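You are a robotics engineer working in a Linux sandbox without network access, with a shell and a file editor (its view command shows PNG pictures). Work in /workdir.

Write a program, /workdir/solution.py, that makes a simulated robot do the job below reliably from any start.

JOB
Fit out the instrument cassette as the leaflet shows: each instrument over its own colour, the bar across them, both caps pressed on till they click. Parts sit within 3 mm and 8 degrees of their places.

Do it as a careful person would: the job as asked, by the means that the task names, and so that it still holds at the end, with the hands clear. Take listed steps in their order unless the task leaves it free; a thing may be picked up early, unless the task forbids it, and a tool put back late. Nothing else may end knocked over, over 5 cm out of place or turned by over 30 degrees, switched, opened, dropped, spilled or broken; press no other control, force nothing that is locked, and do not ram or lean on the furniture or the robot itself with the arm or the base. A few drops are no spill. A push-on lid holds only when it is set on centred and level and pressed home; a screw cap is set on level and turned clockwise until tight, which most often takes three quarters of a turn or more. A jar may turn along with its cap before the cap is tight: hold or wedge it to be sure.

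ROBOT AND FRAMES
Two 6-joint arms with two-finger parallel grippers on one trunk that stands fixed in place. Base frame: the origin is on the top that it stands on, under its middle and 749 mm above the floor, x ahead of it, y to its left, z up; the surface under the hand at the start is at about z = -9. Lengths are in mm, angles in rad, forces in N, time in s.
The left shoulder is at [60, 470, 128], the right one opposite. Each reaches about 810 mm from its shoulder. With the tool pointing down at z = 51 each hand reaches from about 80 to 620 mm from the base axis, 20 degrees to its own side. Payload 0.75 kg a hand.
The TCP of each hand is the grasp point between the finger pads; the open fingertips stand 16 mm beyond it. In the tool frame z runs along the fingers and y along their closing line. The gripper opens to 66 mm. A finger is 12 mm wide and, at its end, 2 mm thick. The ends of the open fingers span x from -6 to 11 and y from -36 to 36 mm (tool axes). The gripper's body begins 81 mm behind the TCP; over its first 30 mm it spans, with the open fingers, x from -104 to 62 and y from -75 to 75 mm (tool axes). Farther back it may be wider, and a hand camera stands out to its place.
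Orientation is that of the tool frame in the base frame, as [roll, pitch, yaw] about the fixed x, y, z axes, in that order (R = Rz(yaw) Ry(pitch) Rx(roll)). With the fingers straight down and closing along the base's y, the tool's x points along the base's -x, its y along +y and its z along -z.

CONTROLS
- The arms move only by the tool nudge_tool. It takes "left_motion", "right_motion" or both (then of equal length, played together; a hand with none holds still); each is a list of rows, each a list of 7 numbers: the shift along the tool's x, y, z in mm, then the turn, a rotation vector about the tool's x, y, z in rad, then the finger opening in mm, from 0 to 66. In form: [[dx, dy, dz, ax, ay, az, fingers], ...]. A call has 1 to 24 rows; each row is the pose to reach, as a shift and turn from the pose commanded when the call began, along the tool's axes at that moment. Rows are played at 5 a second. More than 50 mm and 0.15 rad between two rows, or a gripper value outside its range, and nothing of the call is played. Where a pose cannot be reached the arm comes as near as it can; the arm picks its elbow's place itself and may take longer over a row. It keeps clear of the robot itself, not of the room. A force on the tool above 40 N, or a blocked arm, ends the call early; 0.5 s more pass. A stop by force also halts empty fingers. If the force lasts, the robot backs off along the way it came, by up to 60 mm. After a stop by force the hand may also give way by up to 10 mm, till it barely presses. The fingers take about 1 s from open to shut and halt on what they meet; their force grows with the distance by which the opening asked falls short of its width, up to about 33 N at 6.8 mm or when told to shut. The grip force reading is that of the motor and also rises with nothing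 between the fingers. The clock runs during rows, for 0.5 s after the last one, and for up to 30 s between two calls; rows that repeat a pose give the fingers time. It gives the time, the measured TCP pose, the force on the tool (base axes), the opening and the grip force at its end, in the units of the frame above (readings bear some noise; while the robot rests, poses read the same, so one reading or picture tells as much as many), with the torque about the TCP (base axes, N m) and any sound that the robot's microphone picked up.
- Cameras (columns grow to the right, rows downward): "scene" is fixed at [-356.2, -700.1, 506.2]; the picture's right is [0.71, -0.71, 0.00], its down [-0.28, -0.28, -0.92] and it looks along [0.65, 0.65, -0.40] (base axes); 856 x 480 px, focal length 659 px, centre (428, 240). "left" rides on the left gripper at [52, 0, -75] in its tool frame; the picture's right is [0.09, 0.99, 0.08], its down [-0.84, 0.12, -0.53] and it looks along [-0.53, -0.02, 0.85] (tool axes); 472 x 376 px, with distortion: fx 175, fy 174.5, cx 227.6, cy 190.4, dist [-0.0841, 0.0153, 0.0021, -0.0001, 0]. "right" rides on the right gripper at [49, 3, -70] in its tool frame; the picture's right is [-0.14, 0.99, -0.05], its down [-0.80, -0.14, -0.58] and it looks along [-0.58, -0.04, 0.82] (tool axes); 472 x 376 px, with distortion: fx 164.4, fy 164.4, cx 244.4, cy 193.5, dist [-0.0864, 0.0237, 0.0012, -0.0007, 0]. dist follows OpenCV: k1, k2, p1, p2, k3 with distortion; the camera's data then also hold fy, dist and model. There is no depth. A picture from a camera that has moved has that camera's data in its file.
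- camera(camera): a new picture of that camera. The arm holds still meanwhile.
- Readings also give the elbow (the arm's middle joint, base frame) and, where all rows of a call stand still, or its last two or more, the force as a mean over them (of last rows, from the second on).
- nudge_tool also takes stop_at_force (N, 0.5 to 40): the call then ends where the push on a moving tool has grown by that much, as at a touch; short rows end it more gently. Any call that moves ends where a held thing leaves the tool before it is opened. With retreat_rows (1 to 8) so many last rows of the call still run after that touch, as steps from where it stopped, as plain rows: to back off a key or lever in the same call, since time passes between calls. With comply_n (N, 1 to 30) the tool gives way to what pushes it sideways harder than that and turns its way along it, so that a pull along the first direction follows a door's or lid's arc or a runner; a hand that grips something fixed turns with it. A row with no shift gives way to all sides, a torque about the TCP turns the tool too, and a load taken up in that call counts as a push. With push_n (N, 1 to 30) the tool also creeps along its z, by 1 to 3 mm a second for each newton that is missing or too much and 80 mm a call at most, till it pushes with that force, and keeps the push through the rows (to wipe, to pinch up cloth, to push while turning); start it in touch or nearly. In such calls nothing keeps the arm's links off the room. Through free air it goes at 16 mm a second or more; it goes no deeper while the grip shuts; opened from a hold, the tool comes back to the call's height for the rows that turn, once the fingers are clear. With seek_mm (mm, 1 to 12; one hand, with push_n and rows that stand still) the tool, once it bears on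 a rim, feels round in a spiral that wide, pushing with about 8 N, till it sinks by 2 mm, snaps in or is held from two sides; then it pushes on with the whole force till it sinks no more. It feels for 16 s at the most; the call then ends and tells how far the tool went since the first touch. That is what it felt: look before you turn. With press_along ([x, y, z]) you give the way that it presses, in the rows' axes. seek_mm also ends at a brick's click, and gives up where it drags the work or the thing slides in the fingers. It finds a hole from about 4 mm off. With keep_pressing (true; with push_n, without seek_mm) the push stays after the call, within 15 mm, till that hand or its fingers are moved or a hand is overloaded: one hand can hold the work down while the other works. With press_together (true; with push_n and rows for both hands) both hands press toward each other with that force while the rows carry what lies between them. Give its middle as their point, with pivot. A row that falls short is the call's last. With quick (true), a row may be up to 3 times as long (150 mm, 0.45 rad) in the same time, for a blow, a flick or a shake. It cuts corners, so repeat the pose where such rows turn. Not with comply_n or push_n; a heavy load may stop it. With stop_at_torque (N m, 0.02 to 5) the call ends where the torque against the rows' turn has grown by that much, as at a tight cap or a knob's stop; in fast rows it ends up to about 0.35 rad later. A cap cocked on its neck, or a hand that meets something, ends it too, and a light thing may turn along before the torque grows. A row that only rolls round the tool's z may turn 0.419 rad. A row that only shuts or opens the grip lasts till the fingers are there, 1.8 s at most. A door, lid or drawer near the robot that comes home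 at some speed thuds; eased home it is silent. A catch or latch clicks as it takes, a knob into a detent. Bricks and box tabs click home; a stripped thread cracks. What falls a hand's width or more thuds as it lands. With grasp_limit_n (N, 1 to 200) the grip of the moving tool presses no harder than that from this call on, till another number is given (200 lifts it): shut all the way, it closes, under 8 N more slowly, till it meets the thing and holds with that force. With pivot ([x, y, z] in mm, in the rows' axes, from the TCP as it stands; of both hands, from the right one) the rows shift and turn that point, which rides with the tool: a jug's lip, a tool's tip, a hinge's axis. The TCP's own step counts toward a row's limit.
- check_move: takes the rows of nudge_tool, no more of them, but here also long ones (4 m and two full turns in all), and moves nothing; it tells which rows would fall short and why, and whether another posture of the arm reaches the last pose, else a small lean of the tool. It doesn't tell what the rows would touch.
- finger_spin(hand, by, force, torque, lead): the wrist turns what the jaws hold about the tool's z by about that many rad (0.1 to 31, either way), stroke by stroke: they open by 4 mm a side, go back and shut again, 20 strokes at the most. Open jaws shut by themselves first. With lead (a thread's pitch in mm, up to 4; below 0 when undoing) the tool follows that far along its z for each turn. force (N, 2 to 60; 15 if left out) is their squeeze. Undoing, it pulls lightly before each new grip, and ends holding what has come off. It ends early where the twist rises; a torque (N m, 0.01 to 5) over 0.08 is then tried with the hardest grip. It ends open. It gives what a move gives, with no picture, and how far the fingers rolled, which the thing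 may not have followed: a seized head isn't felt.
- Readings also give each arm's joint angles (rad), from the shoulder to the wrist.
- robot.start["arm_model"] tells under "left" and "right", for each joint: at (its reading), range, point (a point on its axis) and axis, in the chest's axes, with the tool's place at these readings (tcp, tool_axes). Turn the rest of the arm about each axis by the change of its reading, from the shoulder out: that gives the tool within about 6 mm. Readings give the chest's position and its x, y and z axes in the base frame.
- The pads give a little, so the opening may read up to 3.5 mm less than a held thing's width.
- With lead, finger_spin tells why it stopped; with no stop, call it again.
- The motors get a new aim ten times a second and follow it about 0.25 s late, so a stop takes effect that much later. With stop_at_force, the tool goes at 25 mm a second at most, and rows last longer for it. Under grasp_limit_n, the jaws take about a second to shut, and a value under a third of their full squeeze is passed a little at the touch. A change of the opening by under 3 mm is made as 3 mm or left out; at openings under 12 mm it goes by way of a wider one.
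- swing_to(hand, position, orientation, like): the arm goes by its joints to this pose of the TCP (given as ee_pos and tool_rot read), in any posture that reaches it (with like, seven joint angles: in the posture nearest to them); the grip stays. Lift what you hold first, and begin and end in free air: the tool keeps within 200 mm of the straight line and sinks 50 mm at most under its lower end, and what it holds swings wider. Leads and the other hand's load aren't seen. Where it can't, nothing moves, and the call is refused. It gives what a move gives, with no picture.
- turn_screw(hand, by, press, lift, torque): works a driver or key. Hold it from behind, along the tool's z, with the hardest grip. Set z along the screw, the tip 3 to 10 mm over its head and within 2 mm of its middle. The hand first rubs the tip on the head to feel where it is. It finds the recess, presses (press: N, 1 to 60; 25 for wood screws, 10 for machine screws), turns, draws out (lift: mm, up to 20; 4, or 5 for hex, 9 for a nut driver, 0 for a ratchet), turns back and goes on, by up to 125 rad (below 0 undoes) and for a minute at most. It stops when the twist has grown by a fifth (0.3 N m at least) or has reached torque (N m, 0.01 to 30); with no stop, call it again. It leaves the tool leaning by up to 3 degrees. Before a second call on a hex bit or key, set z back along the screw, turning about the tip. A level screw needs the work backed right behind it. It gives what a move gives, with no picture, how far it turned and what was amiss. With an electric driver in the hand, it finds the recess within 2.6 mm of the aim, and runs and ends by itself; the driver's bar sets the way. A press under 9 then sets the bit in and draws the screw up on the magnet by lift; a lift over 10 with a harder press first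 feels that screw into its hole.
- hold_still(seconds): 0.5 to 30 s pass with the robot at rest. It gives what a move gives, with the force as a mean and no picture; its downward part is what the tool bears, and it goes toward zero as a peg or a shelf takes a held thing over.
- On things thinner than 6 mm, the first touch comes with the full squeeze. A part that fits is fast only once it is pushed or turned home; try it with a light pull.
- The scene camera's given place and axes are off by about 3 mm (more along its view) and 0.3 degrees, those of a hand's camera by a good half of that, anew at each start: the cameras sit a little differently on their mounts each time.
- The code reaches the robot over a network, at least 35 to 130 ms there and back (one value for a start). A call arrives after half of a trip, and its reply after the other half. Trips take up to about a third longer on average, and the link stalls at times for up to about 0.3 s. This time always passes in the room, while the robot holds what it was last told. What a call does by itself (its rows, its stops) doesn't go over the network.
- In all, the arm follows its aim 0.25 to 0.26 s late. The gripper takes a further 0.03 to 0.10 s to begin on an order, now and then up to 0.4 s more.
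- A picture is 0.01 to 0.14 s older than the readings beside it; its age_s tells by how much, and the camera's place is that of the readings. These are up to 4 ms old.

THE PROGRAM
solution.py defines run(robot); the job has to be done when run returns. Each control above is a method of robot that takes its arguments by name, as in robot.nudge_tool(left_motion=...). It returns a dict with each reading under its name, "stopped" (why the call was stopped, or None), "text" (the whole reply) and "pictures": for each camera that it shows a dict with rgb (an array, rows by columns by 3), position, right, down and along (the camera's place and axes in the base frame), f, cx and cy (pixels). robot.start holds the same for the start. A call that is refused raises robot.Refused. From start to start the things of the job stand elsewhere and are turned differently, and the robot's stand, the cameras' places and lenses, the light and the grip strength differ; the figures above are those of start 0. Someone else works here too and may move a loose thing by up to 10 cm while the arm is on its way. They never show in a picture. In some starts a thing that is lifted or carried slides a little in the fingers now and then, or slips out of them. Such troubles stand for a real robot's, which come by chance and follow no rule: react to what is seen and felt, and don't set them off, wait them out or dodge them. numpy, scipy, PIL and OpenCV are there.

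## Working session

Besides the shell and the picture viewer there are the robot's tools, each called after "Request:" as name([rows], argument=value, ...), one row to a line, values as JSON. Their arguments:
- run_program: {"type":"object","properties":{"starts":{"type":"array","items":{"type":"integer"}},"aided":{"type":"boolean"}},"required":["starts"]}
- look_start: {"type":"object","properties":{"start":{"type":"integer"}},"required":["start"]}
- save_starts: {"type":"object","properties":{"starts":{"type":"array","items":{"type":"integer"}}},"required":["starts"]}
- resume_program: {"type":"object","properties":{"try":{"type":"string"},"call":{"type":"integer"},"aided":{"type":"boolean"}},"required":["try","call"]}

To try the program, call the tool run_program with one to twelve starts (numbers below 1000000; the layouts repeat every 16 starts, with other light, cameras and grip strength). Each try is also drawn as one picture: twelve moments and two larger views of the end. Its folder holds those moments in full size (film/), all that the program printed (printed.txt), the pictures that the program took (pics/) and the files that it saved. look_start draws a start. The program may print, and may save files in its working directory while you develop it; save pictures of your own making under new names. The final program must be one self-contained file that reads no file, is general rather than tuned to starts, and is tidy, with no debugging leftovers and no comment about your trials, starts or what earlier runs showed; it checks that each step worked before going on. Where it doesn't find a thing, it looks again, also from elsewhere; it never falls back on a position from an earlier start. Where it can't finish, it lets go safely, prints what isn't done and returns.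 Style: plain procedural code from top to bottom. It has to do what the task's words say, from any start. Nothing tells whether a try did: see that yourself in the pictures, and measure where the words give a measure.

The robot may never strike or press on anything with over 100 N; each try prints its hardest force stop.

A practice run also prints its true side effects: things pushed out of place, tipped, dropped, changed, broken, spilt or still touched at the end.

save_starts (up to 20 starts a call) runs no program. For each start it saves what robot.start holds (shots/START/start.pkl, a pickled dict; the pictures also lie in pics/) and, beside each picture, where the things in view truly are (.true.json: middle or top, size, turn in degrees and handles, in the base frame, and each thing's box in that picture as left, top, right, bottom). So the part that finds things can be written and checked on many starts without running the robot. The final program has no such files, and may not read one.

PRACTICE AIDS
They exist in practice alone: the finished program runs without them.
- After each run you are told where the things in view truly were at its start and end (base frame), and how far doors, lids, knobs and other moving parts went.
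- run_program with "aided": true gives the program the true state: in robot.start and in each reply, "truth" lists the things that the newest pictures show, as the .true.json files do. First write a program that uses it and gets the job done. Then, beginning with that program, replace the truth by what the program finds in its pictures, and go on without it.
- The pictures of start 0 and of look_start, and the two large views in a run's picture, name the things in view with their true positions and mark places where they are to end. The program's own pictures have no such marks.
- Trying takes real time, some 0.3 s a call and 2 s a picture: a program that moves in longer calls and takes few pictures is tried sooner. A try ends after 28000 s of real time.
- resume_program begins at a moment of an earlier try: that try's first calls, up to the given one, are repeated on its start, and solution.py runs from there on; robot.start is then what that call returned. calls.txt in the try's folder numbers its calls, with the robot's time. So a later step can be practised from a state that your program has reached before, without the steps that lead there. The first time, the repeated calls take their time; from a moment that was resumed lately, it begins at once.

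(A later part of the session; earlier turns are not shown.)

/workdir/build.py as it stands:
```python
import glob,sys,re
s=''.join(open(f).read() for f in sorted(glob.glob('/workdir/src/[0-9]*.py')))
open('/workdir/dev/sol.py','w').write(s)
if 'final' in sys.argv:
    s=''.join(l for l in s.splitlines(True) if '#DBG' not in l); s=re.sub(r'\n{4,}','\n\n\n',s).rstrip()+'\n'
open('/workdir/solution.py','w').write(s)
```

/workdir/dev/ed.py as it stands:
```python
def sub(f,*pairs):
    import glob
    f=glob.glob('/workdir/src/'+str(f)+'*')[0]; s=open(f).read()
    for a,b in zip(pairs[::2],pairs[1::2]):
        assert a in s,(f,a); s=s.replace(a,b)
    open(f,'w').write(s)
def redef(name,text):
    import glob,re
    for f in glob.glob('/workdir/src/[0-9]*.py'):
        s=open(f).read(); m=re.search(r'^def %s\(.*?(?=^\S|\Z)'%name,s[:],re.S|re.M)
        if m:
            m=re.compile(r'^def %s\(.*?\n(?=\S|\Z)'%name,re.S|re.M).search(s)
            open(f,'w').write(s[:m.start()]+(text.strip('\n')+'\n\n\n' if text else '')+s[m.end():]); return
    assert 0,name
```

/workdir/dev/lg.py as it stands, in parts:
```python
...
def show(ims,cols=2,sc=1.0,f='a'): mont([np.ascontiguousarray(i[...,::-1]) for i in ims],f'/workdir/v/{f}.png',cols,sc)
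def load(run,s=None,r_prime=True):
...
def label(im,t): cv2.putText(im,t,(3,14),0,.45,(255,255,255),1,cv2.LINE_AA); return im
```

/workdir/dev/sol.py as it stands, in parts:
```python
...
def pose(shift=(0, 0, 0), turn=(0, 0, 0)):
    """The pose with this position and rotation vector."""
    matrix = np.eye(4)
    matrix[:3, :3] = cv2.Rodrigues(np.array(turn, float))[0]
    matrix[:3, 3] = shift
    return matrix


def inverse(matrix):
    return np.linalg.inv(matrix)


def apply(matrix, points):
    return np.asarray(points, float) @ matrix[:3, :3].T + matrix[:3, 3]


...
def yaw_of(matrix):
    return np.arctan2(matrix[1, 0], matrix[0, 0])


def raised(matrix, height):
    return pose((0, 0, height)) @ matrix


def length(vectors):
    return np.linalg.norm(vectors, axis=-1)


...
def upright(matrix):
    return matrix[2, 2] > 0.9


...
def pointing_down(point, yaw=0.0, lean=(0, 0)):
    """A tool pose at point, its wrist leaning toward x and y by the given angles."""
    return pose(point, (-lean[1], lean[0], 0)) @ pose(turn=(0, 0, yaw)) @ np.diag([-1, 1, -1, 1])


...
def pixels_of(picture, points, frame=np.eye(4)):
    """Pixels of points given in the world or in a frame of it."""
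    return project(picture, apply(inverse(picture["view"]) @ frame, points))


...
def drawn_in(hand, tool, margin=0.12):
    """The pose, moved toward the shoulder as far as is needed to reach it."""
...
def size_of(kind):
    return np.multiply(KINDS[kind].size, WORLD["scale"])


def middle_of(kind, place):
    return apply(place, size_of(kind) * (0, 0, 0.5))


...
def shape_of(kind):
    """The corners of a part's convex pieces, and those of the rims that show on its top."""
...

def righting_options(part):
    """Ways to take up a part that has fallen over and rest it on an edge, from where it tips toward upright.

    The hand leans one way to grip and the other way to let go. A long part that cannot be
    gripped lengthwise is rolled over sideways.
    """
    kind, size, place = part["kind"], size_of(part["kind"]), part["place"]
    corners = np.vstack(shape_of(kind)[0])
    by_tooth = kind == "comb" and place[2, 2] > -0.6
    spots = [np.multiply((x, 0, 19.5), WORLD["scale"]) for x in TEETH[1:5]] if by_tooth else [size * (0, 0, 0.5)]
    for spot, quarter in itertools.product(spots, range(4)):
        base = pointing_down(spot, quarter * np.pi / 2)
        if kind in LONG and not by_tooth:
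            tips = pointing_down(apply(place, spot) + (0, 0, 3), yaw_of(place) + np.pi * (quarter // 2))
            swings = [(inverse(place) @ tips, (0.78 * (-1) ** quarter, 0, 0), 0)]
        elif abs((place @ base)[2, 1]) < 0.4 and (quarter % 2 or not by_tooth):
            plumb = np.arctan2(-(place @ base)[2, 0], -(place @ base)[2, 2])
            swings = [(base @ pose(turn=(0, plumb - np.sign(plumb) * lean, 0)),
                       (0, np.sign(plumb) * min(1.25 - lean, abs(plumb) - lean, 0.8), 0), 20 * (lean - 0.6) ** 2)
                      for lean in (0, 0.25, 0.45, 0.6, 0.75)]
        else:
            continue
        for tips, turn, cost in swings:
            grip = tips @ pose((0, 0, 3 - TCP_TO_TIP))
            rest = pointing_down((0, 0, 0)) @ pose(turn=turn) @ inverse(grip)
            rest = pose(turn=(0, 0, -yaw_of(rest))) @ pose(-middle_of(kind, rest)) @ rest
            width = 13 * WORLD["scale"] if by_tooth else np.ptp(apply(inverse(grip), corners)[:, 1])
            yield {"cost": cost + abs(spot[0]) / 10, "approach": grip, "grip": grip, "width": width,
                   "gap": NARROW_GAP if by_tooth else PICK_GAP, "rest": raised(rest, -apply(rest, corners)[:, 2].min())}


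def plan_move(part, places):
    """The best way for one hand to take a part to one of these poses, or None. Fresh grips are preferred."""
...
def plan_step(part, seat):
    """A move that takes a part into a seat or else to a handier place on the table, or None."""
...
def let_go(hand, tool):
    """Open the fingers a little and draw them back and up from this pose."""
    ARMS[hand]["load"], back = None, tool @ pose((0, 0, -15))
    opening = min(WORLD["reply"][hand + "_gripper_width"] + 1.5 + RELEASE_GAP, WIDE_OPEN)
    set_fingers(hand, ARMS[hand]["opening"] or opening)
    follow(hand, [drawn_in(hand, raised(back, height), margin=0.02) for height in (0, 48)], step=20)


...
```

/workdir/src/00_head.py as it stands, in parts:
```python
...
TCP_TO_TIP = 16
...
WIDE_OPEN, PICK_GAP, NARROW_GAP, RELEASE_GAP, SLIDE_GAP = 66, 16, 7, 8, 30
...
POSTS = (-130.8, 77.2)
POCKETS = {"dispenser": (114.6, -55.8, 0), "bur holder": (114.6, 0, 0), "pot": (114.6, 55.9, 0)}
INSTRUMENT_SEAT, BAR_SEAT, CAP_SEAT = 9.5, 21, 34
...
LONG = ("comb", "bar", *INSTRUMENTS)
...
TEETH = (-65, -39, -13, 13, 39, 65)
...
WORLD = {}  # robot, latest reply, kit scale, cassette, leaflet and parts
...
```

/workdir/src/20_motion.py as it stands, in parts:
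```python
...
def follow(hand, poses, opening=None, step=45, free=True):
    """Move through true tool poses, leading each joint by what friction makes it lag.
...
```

```bash
cd /workdir && f(){ awk -v a=$2 -v b=$3 '$1>=a && $1<=b' runs/044_start$1/notes.txt | grep -E " (lies|plan|grip|held|SETBACK|over|near) " | cut -c1-130; echo; }; f 100 300 900; f 101 455 900
```

```text
303 SETBACK test drop
323 lies 56 [477.25  11.34   6.96] [0. 1. 0.] 0.85
356 over 60 [ 0.19 -0.04 -0.48] 0.8
356 plan left 61.05 [11.66 20.73  8.2 ] [-0.53 -0.83  0.18] [ 0.32 -0.    0.95]
387 near 61 [-0.38  0.02  0.85] 0.11
387 SETBACK the comb has moved
409 lies 63 [462.95  73.21   6.72] [-0.  1. -0.] 0.82
441 lies 67 [462.82  73.12   6.87] [-0.  1.  0.] 0.88
473 over 71 [ 0.26  0.02 -0.13] 0.91
473 plan left 60.03 [-5.04 23.13 11.21] [-0.03 -0.99  0.17] [-0.19  0.17  0.97]
504 near 72 [-0.34 -0.06  0.04] 0.68
538 lies 74 [458.7  122.54   7.02] [-0.  1.  0.] 0.86
570 over 78 [ 0.33  0.02 -0.52] 0.9
570 plan left 60. [-4.71 22.68  8.87] [ 0. -1. -0.] [-0.09 -0.    1.  ]
602 near 79 [-0.24 -0.17  0.48] 0.69
636 lies 81 [459.02 166.54   7.04] [0. 1. 0.] 0.86
668 over 85 [ 0.55  0.03 -0.49] 0.86
668 plan left 60. [ 4.89 22.68  9.51] [ 0. -1. -0.] [-0.09 -0.    1.  ]
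696 near 86 [-0.14 -0.19  0.42] 0.74
730 lies 88 [459.81 106.7    6.89] [-0.  1.  0.] 0.87
762 over 92 [ 0.35  0.04 -0.61] 0.91
762 plan left 60. [-4.7  22.68  8.86] [ 0. -1. -0.] [-0.09 -0.    1.  ]
792 near 93 [-0.01 -0.14  0.32] 0.74
828 lies 95 [462.01 152.89   6.86] [ 0.  1. -0.] 0.86
860 over 99 [0.33 0.01 0.05] 0.91
860 plan left 60.03 [ 4.53 23.13 11.73] [-0.04 -0.99  0.17] [-0.21  0.17  0.96]
886 near 100 [-0.44 -0.06  0.01] 0.74

460 SETBACK test drop
487 lies 80 [ 316.82 -192.1     6.88] [-0.  1.  0.] 0.91
521 over 84 [ 0.86  0.   -0.22] 0.96
521 plan right 60. [ 2.26 23.4   1.63] [ 0. -1. -0.] [ 0.92  0.   -0.4 ]
554 near 85 [-0.    0.    0.41] 0.82
583 lies 87 [ 372.08 -156.02    0.71] [-0.  0.  1.] 0.71
596 over 91 [-3.85 -1.96  0.04] 0.49
596 SETBACK the bar is not where it was
615 lies 93 [ 372.28 -156.04    0.64] [-0.  0.  1.] 0.71
627 over 97 [21.91 -2.65  0.03] 0.41
627 plan right 2. [44.18 -0.   20.79] [-0.32  0.   -0.95] [ 0.95 -0.   -0.32]
630 near 98 [-0.    0.35  0.11] 0.33
630 SETBACK the bar has moved
652 lies 100 [ 369.71 -161.32    7.08] [-0.  1. -0.] 0.83
685 over 104 [ 0.73  0.   -0.27] 0.94
685 plan right 60. [-5.82 23.4   7.99] [ 0. -1.  0.] [ 0.92  0.   -0.39]
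718 near 105 [ 0.   -0.    0.23] 0.44
748 lies 107 [ 316.76 -160.01    7.19] [-0.  1. -0.] 0.83
764 over 111 [-1.82  0.    0.37] 0.83
764 plan right 39.52 [-0.   16.    5.51] [ 0. -1.  0.] [-1. -0. -0.]
768 near 112 [-0.    0.05 -0.22] 0.89
773 grip 10. 11.02 [0.56 1.15 1.52]
775 held 113 [-0.    0.27  0.02 -1.47 -0.37  1.01] 0.81 0.9
817 lies 115 [145.02 -19.35   7.01] [ 0.  1. -0.] 0.89
829 over 119 [-1.01 -0.01  0.38] 0.86
829 plan right 41.36 [ 0.02 16.    5.51] [-0. -1.  0.] [-1.  0. -0.]
833 near 120 [ 0.    0.06 -0.5 ] 0.41
837 grip 10. 11.02 [ 0.81 -0.69 -0.59]
840 held 121 [-0.    0.28 -0.76 -5.27  1.64 -1.03] 0.73 0.9
883 lies 123 [147.6  -19.9    7.22] [ 0.  1. -0.] 0.88
896 over 127 [-1.87 -0.01  0.34] 0.88
896 plan right 43.36 [ 0.02 16.    5.51] [-0. -1.  0.] [-1.  0. -0.]
900 near 128 [ 0.    0.07 -0.53] 0.4
```

```bash
cd /workdir && f(){ awk -v a=$2 -v b=$3 '$1>=a && $1<=b' runs/044_start$1/notes.txt | grep -E " (lies|plan|SETBACK) " | cut -c1-110; echo; }; f 93 580 1800; f 106 680 1124;  f 97 510 960
```

```text
585 SETBACK test drop
612 lies 95 [ 392.79 -299.25    7.63] [-0.  1. -0.] 0.89
646 plan right 60. [-5.3  23.59  9.36] [ 0. -1.  0.] [ 0.82  0.   -0.57]
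675 SETBACK the bar has moved
698 lies 102 [ 397.3  -291.65    0.06] [-0.  0.  1.] 0.54
784 lies 120 [ 397.77 -291.67   -0.78] [-0. -0.  1.] 0.54
815 lies 124 [490.6  -32.73   1.08] [-0.03 -0.    1.  ] 0.52
843 lies 128 [310.48   4.46  12.57] [-0.  1. -0.] 0.42
874 lies 132 [330.09  62.31  17.28] [-0.01  0.    1.  ] 0.71
903 lies 136 [329.29  61.35  15.35] [-0.  0.  1.] 0.46
989 lies 154 [ 393.16 -298.94    7.6 ] [0. 1. 0.] 0.81
1024 plan right 60. [-5.23 23.9   9.36] [-0. -1. -0.] [ 0.82 -0.   -0.57]
1053 SETBACK the bar has moved
1076 lies 161 [ 393.   -299.22    7.49] [-0.  1. -0.] 0.8
1111 plan right 60. [-5.37 23.92  9.36] [ 0. -1.  0.] [ 0.82  0.   -0.57]
1138 SETBACK the bar has moved
1161 lies 168 [ 402.42 -295.08    0.05] [ 0. -0.  1.] 0.58
1248 lies 186 [ 393.46 -297.69    8.04] [-0.01  1.   -0.  ] 0.5
1283 lies 190 [ 293.39 -594.66   29.6 ] [-0.  0.  1.] 0.48
1308 lies 194 [ 312.82 -626.95    8.14] [0. 0. 1.] 0.58
1339 lies 198 [316.84  54.21  11.78] [-0.  1.  0.] 0.47
1365 lies 202 [ 408.23 -122.45   18.76] [-0.  1.  0.] 0.52
1448 lies 220 [ 401.61 -289.15    7.43] [-0. -1.  0.] 0.6
1477 lies 224 [477.29 -31.36  15.4 ] [0. 0. 1.] 0.46
1514 lies 228 [ 313.9  -626.49    3.65] [0.03 0.   1.  ] 0.59
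1538 lies 232 [ 320.27 -628.44    6.56] [0.02 0.   1.  ] 0.55
1555 plan right 39.01 [ -0.   -16.     5.65] [ 0.  1. -0.] [-1.  0. -0.]
1605 lies 240 [ 140.55 -118.17    7.64] [0. 1. 0.] 0.95
1616 plan right 39.01 [ 0.   16.    5.65] [-0. -1.  0.] [-1.  0. -0.]
1662 lies 248 [ 146.56 -116.67    7.64] [ 0.  1. -0.] 0.95
1673 plan right 41.01 [ 0.   16.    5.65] [-0. -1.  0.] [-1.  0.  0.]
1720 lies 256 [ 169.75 -120.62   -0.03] [ 0. -0.  1.] 0.98
1732 plan right 2.09 [-31.75   0.    20.62] [-0.45  0.   -0.89] [-0.89  0.    0.45]

683 SETBACK test drop
712 lies 103 [ 204.38 -254.94    7.77] [-0.  1.  0.] 0.94
746 plan right 60. [-5.88 23.65  3.18] [ 0. -1. -0.] [ 1.    0.   -0.04]
784 SETBACK the right arm stopped: stopped in row 5 (right hand): the force on the tool passed its limit at 40
809 lies 110 [ 204.52 -254.75    7.77] [ 0.  1. -0.] 0.94
843 plan right 60. [-6.37 23.65  4.53] [-0. -1.  0.] [ 1.   -0.   -0.04]
913 lies 117 [ 150.45 -235.08    7.79] [ 0.  1. -0.] 0.91
952 plan right 60. [ 4.5  23.65  5.46] [-0. -1.  0.] [ 1.   -0.   -0.05]
1017 lies 124 [ 211.04 -219.07    7.75] [0. 1. 0.] 0.91
1027 plan right 38.84 [-0.  16.   5.7] [ 0. -1. -0.] [-1. -0.  0.]
1070 lies 132 [187.   -18.93   0.23] [ 0. -0.  1.] 0.99
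1089 plan left 1.04 [44.18 -0.   20.79] [-0.32  0.   -0.95] [ 0.95 -0.   -0.32]

512 SETBACK test drop
536 lies 87 [ 209.97 -108.98    7.8 ] [-0.  1.  0.] 0.97
571 plan right 60. [ 1.84 23.89  0.41] [ 0. -1. -0.] [-0.99 -0.   -0.15]
638 lies 94 [ 211.54 -161.01    7.88] [0. 1. 0.] 0.96
672 plan right 60. [ 6.52 23.89  7.3 ] [ 0. -1. -0.] [-0.98  0.   -0.21]
739 lies 101 [ 156.14 -156.25    7.82] [0. 1. 0.] 0.98
773 plan right 60. [-4.07 23.89  3.49] [ 0. -1. -0.] [-0.98  0.   -0.21]
841 lies 108 [ 211.35 -167.01    7.79] [0. 1. 0.] 0.98
859 plan right 38.22 [ 0.   16.    5.88] [-0. -1. -0.] [ 1. -0. -0.]
908 lies 116 [ 167.78 -193.86   -0.13] [ 0. -0.  1.] 0.85
918 plan right 1.04 [44.18 -0.   20.79] [-0.32  0.   -0.95] [ 0.95 -0.   -0.32]
```

```bash
cd /workdir/dev && cat > s7.py <<'E'
from lg import *
L,P=load(44,93); t=0; last=None
for e in L:
    if e[0]=='move': t=e[4]['time_s']
    if e[0]=='pic':
        for q in e[2] or []:
            if 'dispenser' in q['name'] and (last is None or length(np.subtract(q['centre'],last))>1): last=q['centre']; print(round(t),e[1]['id'],last)
E
python3 s7.py; cat s5.py | head -40; cat 95_resume.py
```

```text
11 0 [222.0, -69.0, 11.0]
315 54 [210.0, -120.0, 11.0]
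1587 239 [223.0, -120.0, 11.0]
1645 247 [235.0, -119.0, 11.0]
1702 255 [240.0, -122.0, 11.0]
from lg import *
import re
for d in sorted(glob.glob('/workdir/runs/03[3467]_*')):
    r,s=map(int,re.findall(r'(\d+)_start(\d+)',d)[0])
    if '==== bar' not in open(d+'/notes.txt').read(): continue
    L,P=load(r,s)
    F=[e for e in L if e[0]=='fit' and e[2]=='bar' and e[4] in('over','near','held')][:3]
    if [f[4] for f in F]!=['over','near','held']: continue
    p=prep(P[F[1][1]]); q=P[F[2][1]]
    top=pixels_of(p, box(size_of('bar')), F[0][3])[:,1].min(); top2=pixels_of(q, box(size_of('bar')), F[2][3])[:,1].min()
    pl,su=fit_part([p],'bar',F[0][3],freedom('bar',F[0][3])*measurable(p,'bar',F[0][3]))
    print(r,s,p['hand'],'top %.0f %.0f'%(top,top2),(inverse(F[0][3])@F[1][3])[:3,3],(inverse(F[0][3])@pl)[:3,3],'%.2f'%su)


true_find_again = find_again  #DBG
def find_again(part):  #DBG
    if WORLD["reply"]["time_s"] > 1000: raise RuntimeError("time")  #DBG
    return true_find_again(part)  #DBG
true_prepare, true_survey = prepare, survey  #DBG
def survey(kinds):  #DBG
    true_survey(kinds[1:])  #DBG
def prepare():  #DBG
    steps = true_prepare()[1:2]  #DBG
    note_obstacles(but=WORLD["parts"][0]); find_again(WORLD["parts"][0])  #DBG
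    return steps  #DBG
true_wake = wake  #DBG
def wake(robot):  #DBG
    robot.start.update(robot.hold_still(seconds=1))  #DBG
    robot.start["pictures"] = {hand: robot.camera(camera=hand)["pictures"][hand] for hand in SIDES}  #DBG
    true_wake(robot)  #DBG
    for hand in SIDES: follow(hand, [drawn_in(hand, raised(tool_pose(hand), max(5, 170 - tool_pose(hand)[2, 3])))])  #DBG
```

```bash
cd /workdir && python3 - <<'E'
import sys; sys.path.insert(0,'/workdir/dev')
from ed import *
redef('righting_options','''
def righting_options(part):
    """Ways to take up a part that has fallen over and rest it on an edge, from where it tips toward upright.

    The hand leans one way to grip and the other way to let go; a comb is taken by a tooth for that.
    Failing this, a long part is gripped across and rolled over sideways, or just moved as it lies.
    """
    kind, size, place = part["kind"], size_of(part["kind"]), part["place"]
    corners = np.vstack(shape_of(kind)[0])
    teeth_free = kind == "comb" and place[2, 2] > -0.6
    spots = [np.multiply((x, 0, 19.5), WORLD["scale"]) for x in TEETH[1:5]] if teeth_free else [size * (0, 0, 0.5)]
    for spot, quarter in itertools.product(spots, range(4)):
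        base, by_tooth = pointing_down(spot, quarter * np.pi / 2), teeth_free and quarter % 2
        if kind in LONG and not by_tooth:
            middle = apply(place, (spot[0], 0, size[2] / 2))
            tips = pointing_down(middle + (0, 0, 3), yaw_of(place) + np.pi * (quarter // 2))
            swings = [(inverse(place) @ tips, (0.75 * (-1) ** quarter * (not teeth_free), 0, 0), 9 * teeth_free)]
        elif abs((place @ base)[2, 1]) < 0.4:
            plumb = np.arctan2(-(place @ base)[2, 0], -(place @ base)[2, 2])
            swings = [(base @ pose(turn=(0, plumb - np.sign(plumb) * lean, 0)),
                       (0, np.sign(plumb) * min(1.25 - lean, abs(plumb) - lean, 0.8), 0), 20 * (lean - 0.6) ** 2)
                      for lean in (0, 0.25, 0.45, 0.6, 0.75)]
        else:
            continue
        for tips, turn, cost in swings:
            grip = tips @ pose((0, 0, 3 - TCP_TO_TIP))
            rest = pointing_down((0, 0, 0)) @ pose(turn=turn) @ inverse(grip)
            rest = pose(turn=(0, 0, -yaw_of(rest))) @ pose(-middle_of(kind, rest)) @ rest
            width = 13 * WORLD["scale"] if by_tooth else np.ptp(apply(inverse(grip), corners)[:, 1])
            yield {"cost": cost + abs(spot[0]) / 10, "approach": grip, "grip": grip, "width": width,
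                   "gap": NARROW_GAP if by_tooth else PICK_GAP, "rest": raised(rest, -apply(rest, corners)[:, 2].min())}
''')
sub('70','''    follow(hand, [drawn_in(hand, raised(back, height), margin=0.02) for height in (0, 48)], step=20)
''','''    for height in (0, 48):
        follow(hand, [drawn_in(hand, raised(back, height), margin=0.02)], step=20, free=height > 0)
''')
E
python3 build.py; cd dev; cat > s8.py <<'E'
from lg import *
for r,s,ids in ((44,100,(56,74,81)),(44,101,(80,100,115)),(44,93,(95,)),(44,106,(103,117)),(44,97,(87,94,101)),(43,100,(94,172))):
    L,P=load(r,s)
    W=[e for e in L if e[0]=='world'][0]; WORLD.update(pickle.loads(W[1]),berth=7); WORLD.pop('robot',None)
    for i in ids:
        e=[e for e in L if e[0]=='fit' and e[4]=='lies' and e[1]==i][0]
        part=min([p for p in WORLD['parts'] if p['kind']==e[2]],key=lambda p:length(p['place'][:3,3]-e[3][:3,3]))
        if e[2]=='bar': WORLD['parts']=[p for p in WORLD['parts'] if p['kind']!='comb']
        part['place']=e[3]; t=time.time()
        pl=plan_step(part,pose((0,33,0)))
        print(r,s,i,e[2],pl and (pl['hand'],round(pl['cost'],1),pl['grip'][:3,3],pl.get('width'),'target' in pl and (pl['target'][:3,3],pl['target'][2,:3])),round(time.time()-t))
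E
python3 s8.py
```

```text
44 100 56 comb ('left', np.float64(61.0), array([11.65, 20.73,  8.19]), None, False) 24
44 100 74 comb ('left', np.float64(46.6), array([13.06, 16.  , 10.2 ]), np.float64(20.39260790314723), (array([210.2 ,  60.  ,   6.68]), array([-0.,  1.,  0.]))) 1
44 100 81 comb ('left', np.float64(47.9), array([13.06, 16.  , 10.2 ]), np.float64(20.392607876229768), (array([210.2 ,  60.  ,   6.68]), array([0., 1., 0.]))) 1
44 101 80 bar ('right', np.float64(32.1), array([-0.  , 16.  ,  5.51]), np.float64(11.02034590694463), (array([ 215.97, -100.  ,    5.41]), array([-0.  ,  0.73,  0.68]))) 0
44 101 100 bar ('right', np.float64(32.1), array([-0.  , 16.  ,  5.51]), np.float64(11.020345940316844), (array([ 215.97, -100.  ,    5.41]), array([-0.  ,  0.73,  0.68]))) 0
44 101 115 bar ('right', np.float64(32.0), array([ 0.02, 16.  ,  5.51]), np.float64(11.02059726056611), (array([ 215.97, -100.  ,    5.49]), array([0.  , 0.73, 0.68]))) 0
44 93 95 bar ('right', np.float64(31.6), array([-0.  , 16.  ,  5.65]), np.float64(11.30781543389373), (array([ 200.  , -215.86,    5.55]), array([-0.  ,  0.73,  0.68]))) 0
44 106 103 bar ('right', np.float64(31.4), array([-0. , 16. ,  5.7]), np.float64(11.400346243201685), (array([164.17, -40.  ,   5.6 ]), array([-0.  ,  0.73,  0.68]))) 1
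44 106 117 bar ('right', np.float64(31.4), array([ 0. , 16. ,  5.7]), np.float64(11.400346266890846), (array([164.17, -40.  ,   5.6 ]), array([0.  , 0.73, 0.68]))) 0
44 97 87 bar ('right', np.float64(31.0), array([-0.  , 16.  ,  5.88]), np.float64(11.750879977007443), (array([ 163.04, -196.96,    5.77]), array([-0.  ,  0.73,  0.68]))) 1
44 97 94 bar ('right', np.float64(31.0), array([ 0.  , 16.  ,  5.88]), np.float64(11.75087999102251), (array([ 163.04, -196.96,    5.77]), array([0.  , 0.73, 0.68]))) 1
44 97 101 bar ('right', np.float64(31.0), array([ 0.  , 16.  ,  5.88]), np.float64(11.750879985780358), (array([ 163.04, -196.96,    5.77]), array([0.  , 0.73, 0.68]))) 1
43 100 94 comb ('left', np.float64(39.2), array([-13.08,  -9.51,  28.48]), np.float64(13.07743678877483), (array([203.22,  60.  ,   2.11]), array([-0.  , -0.32,  0.95]))) 1
43 100 172 bar ('right', np.float64(31.3), array([ -0.  , -16.  ,   5.73]), np.float64(11.467906131988109), (array([155.8 ,  -0.  ,  13.45]), array([-0.  , -0.73, -0.68]))) 0
```

```bash
cd /workdir/dev && cat > s9.py <<'E'
from lg import *
ims=[]
for r,s in ((44,101),(44,97),(44,106),(44,93)):
    L,P=load(r,s)
    F=[e for e in L if e[0]=='fit' and e[2]=='bar' and e[4]=='lies']
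    side=[e for e in F if abs(e[3][2,2])<0.5][:4]
    for e in side[:2]+side[3:4]+F[-4:-3]:
        p=P[e[1]]; c=pixels_of(p,middle_of('bar',e[3])[None])[0]
        A=np.array([[2.4,0,190-2.4*c[0]],[0,2.4,190-2.4*c[1]]]); im=cv2.warpAffine(p['rgb'],A,(380,380),flags=cv2.INTER_CUBIC)
        ims.append(label(np.clip((im/255.)**0.6*290,0,255).astype(np.uint8),'%d #%d'%(s,p['id'])))
show(ims,4,0.9)
E
python3 s9.py
```

```text
(no output)
```

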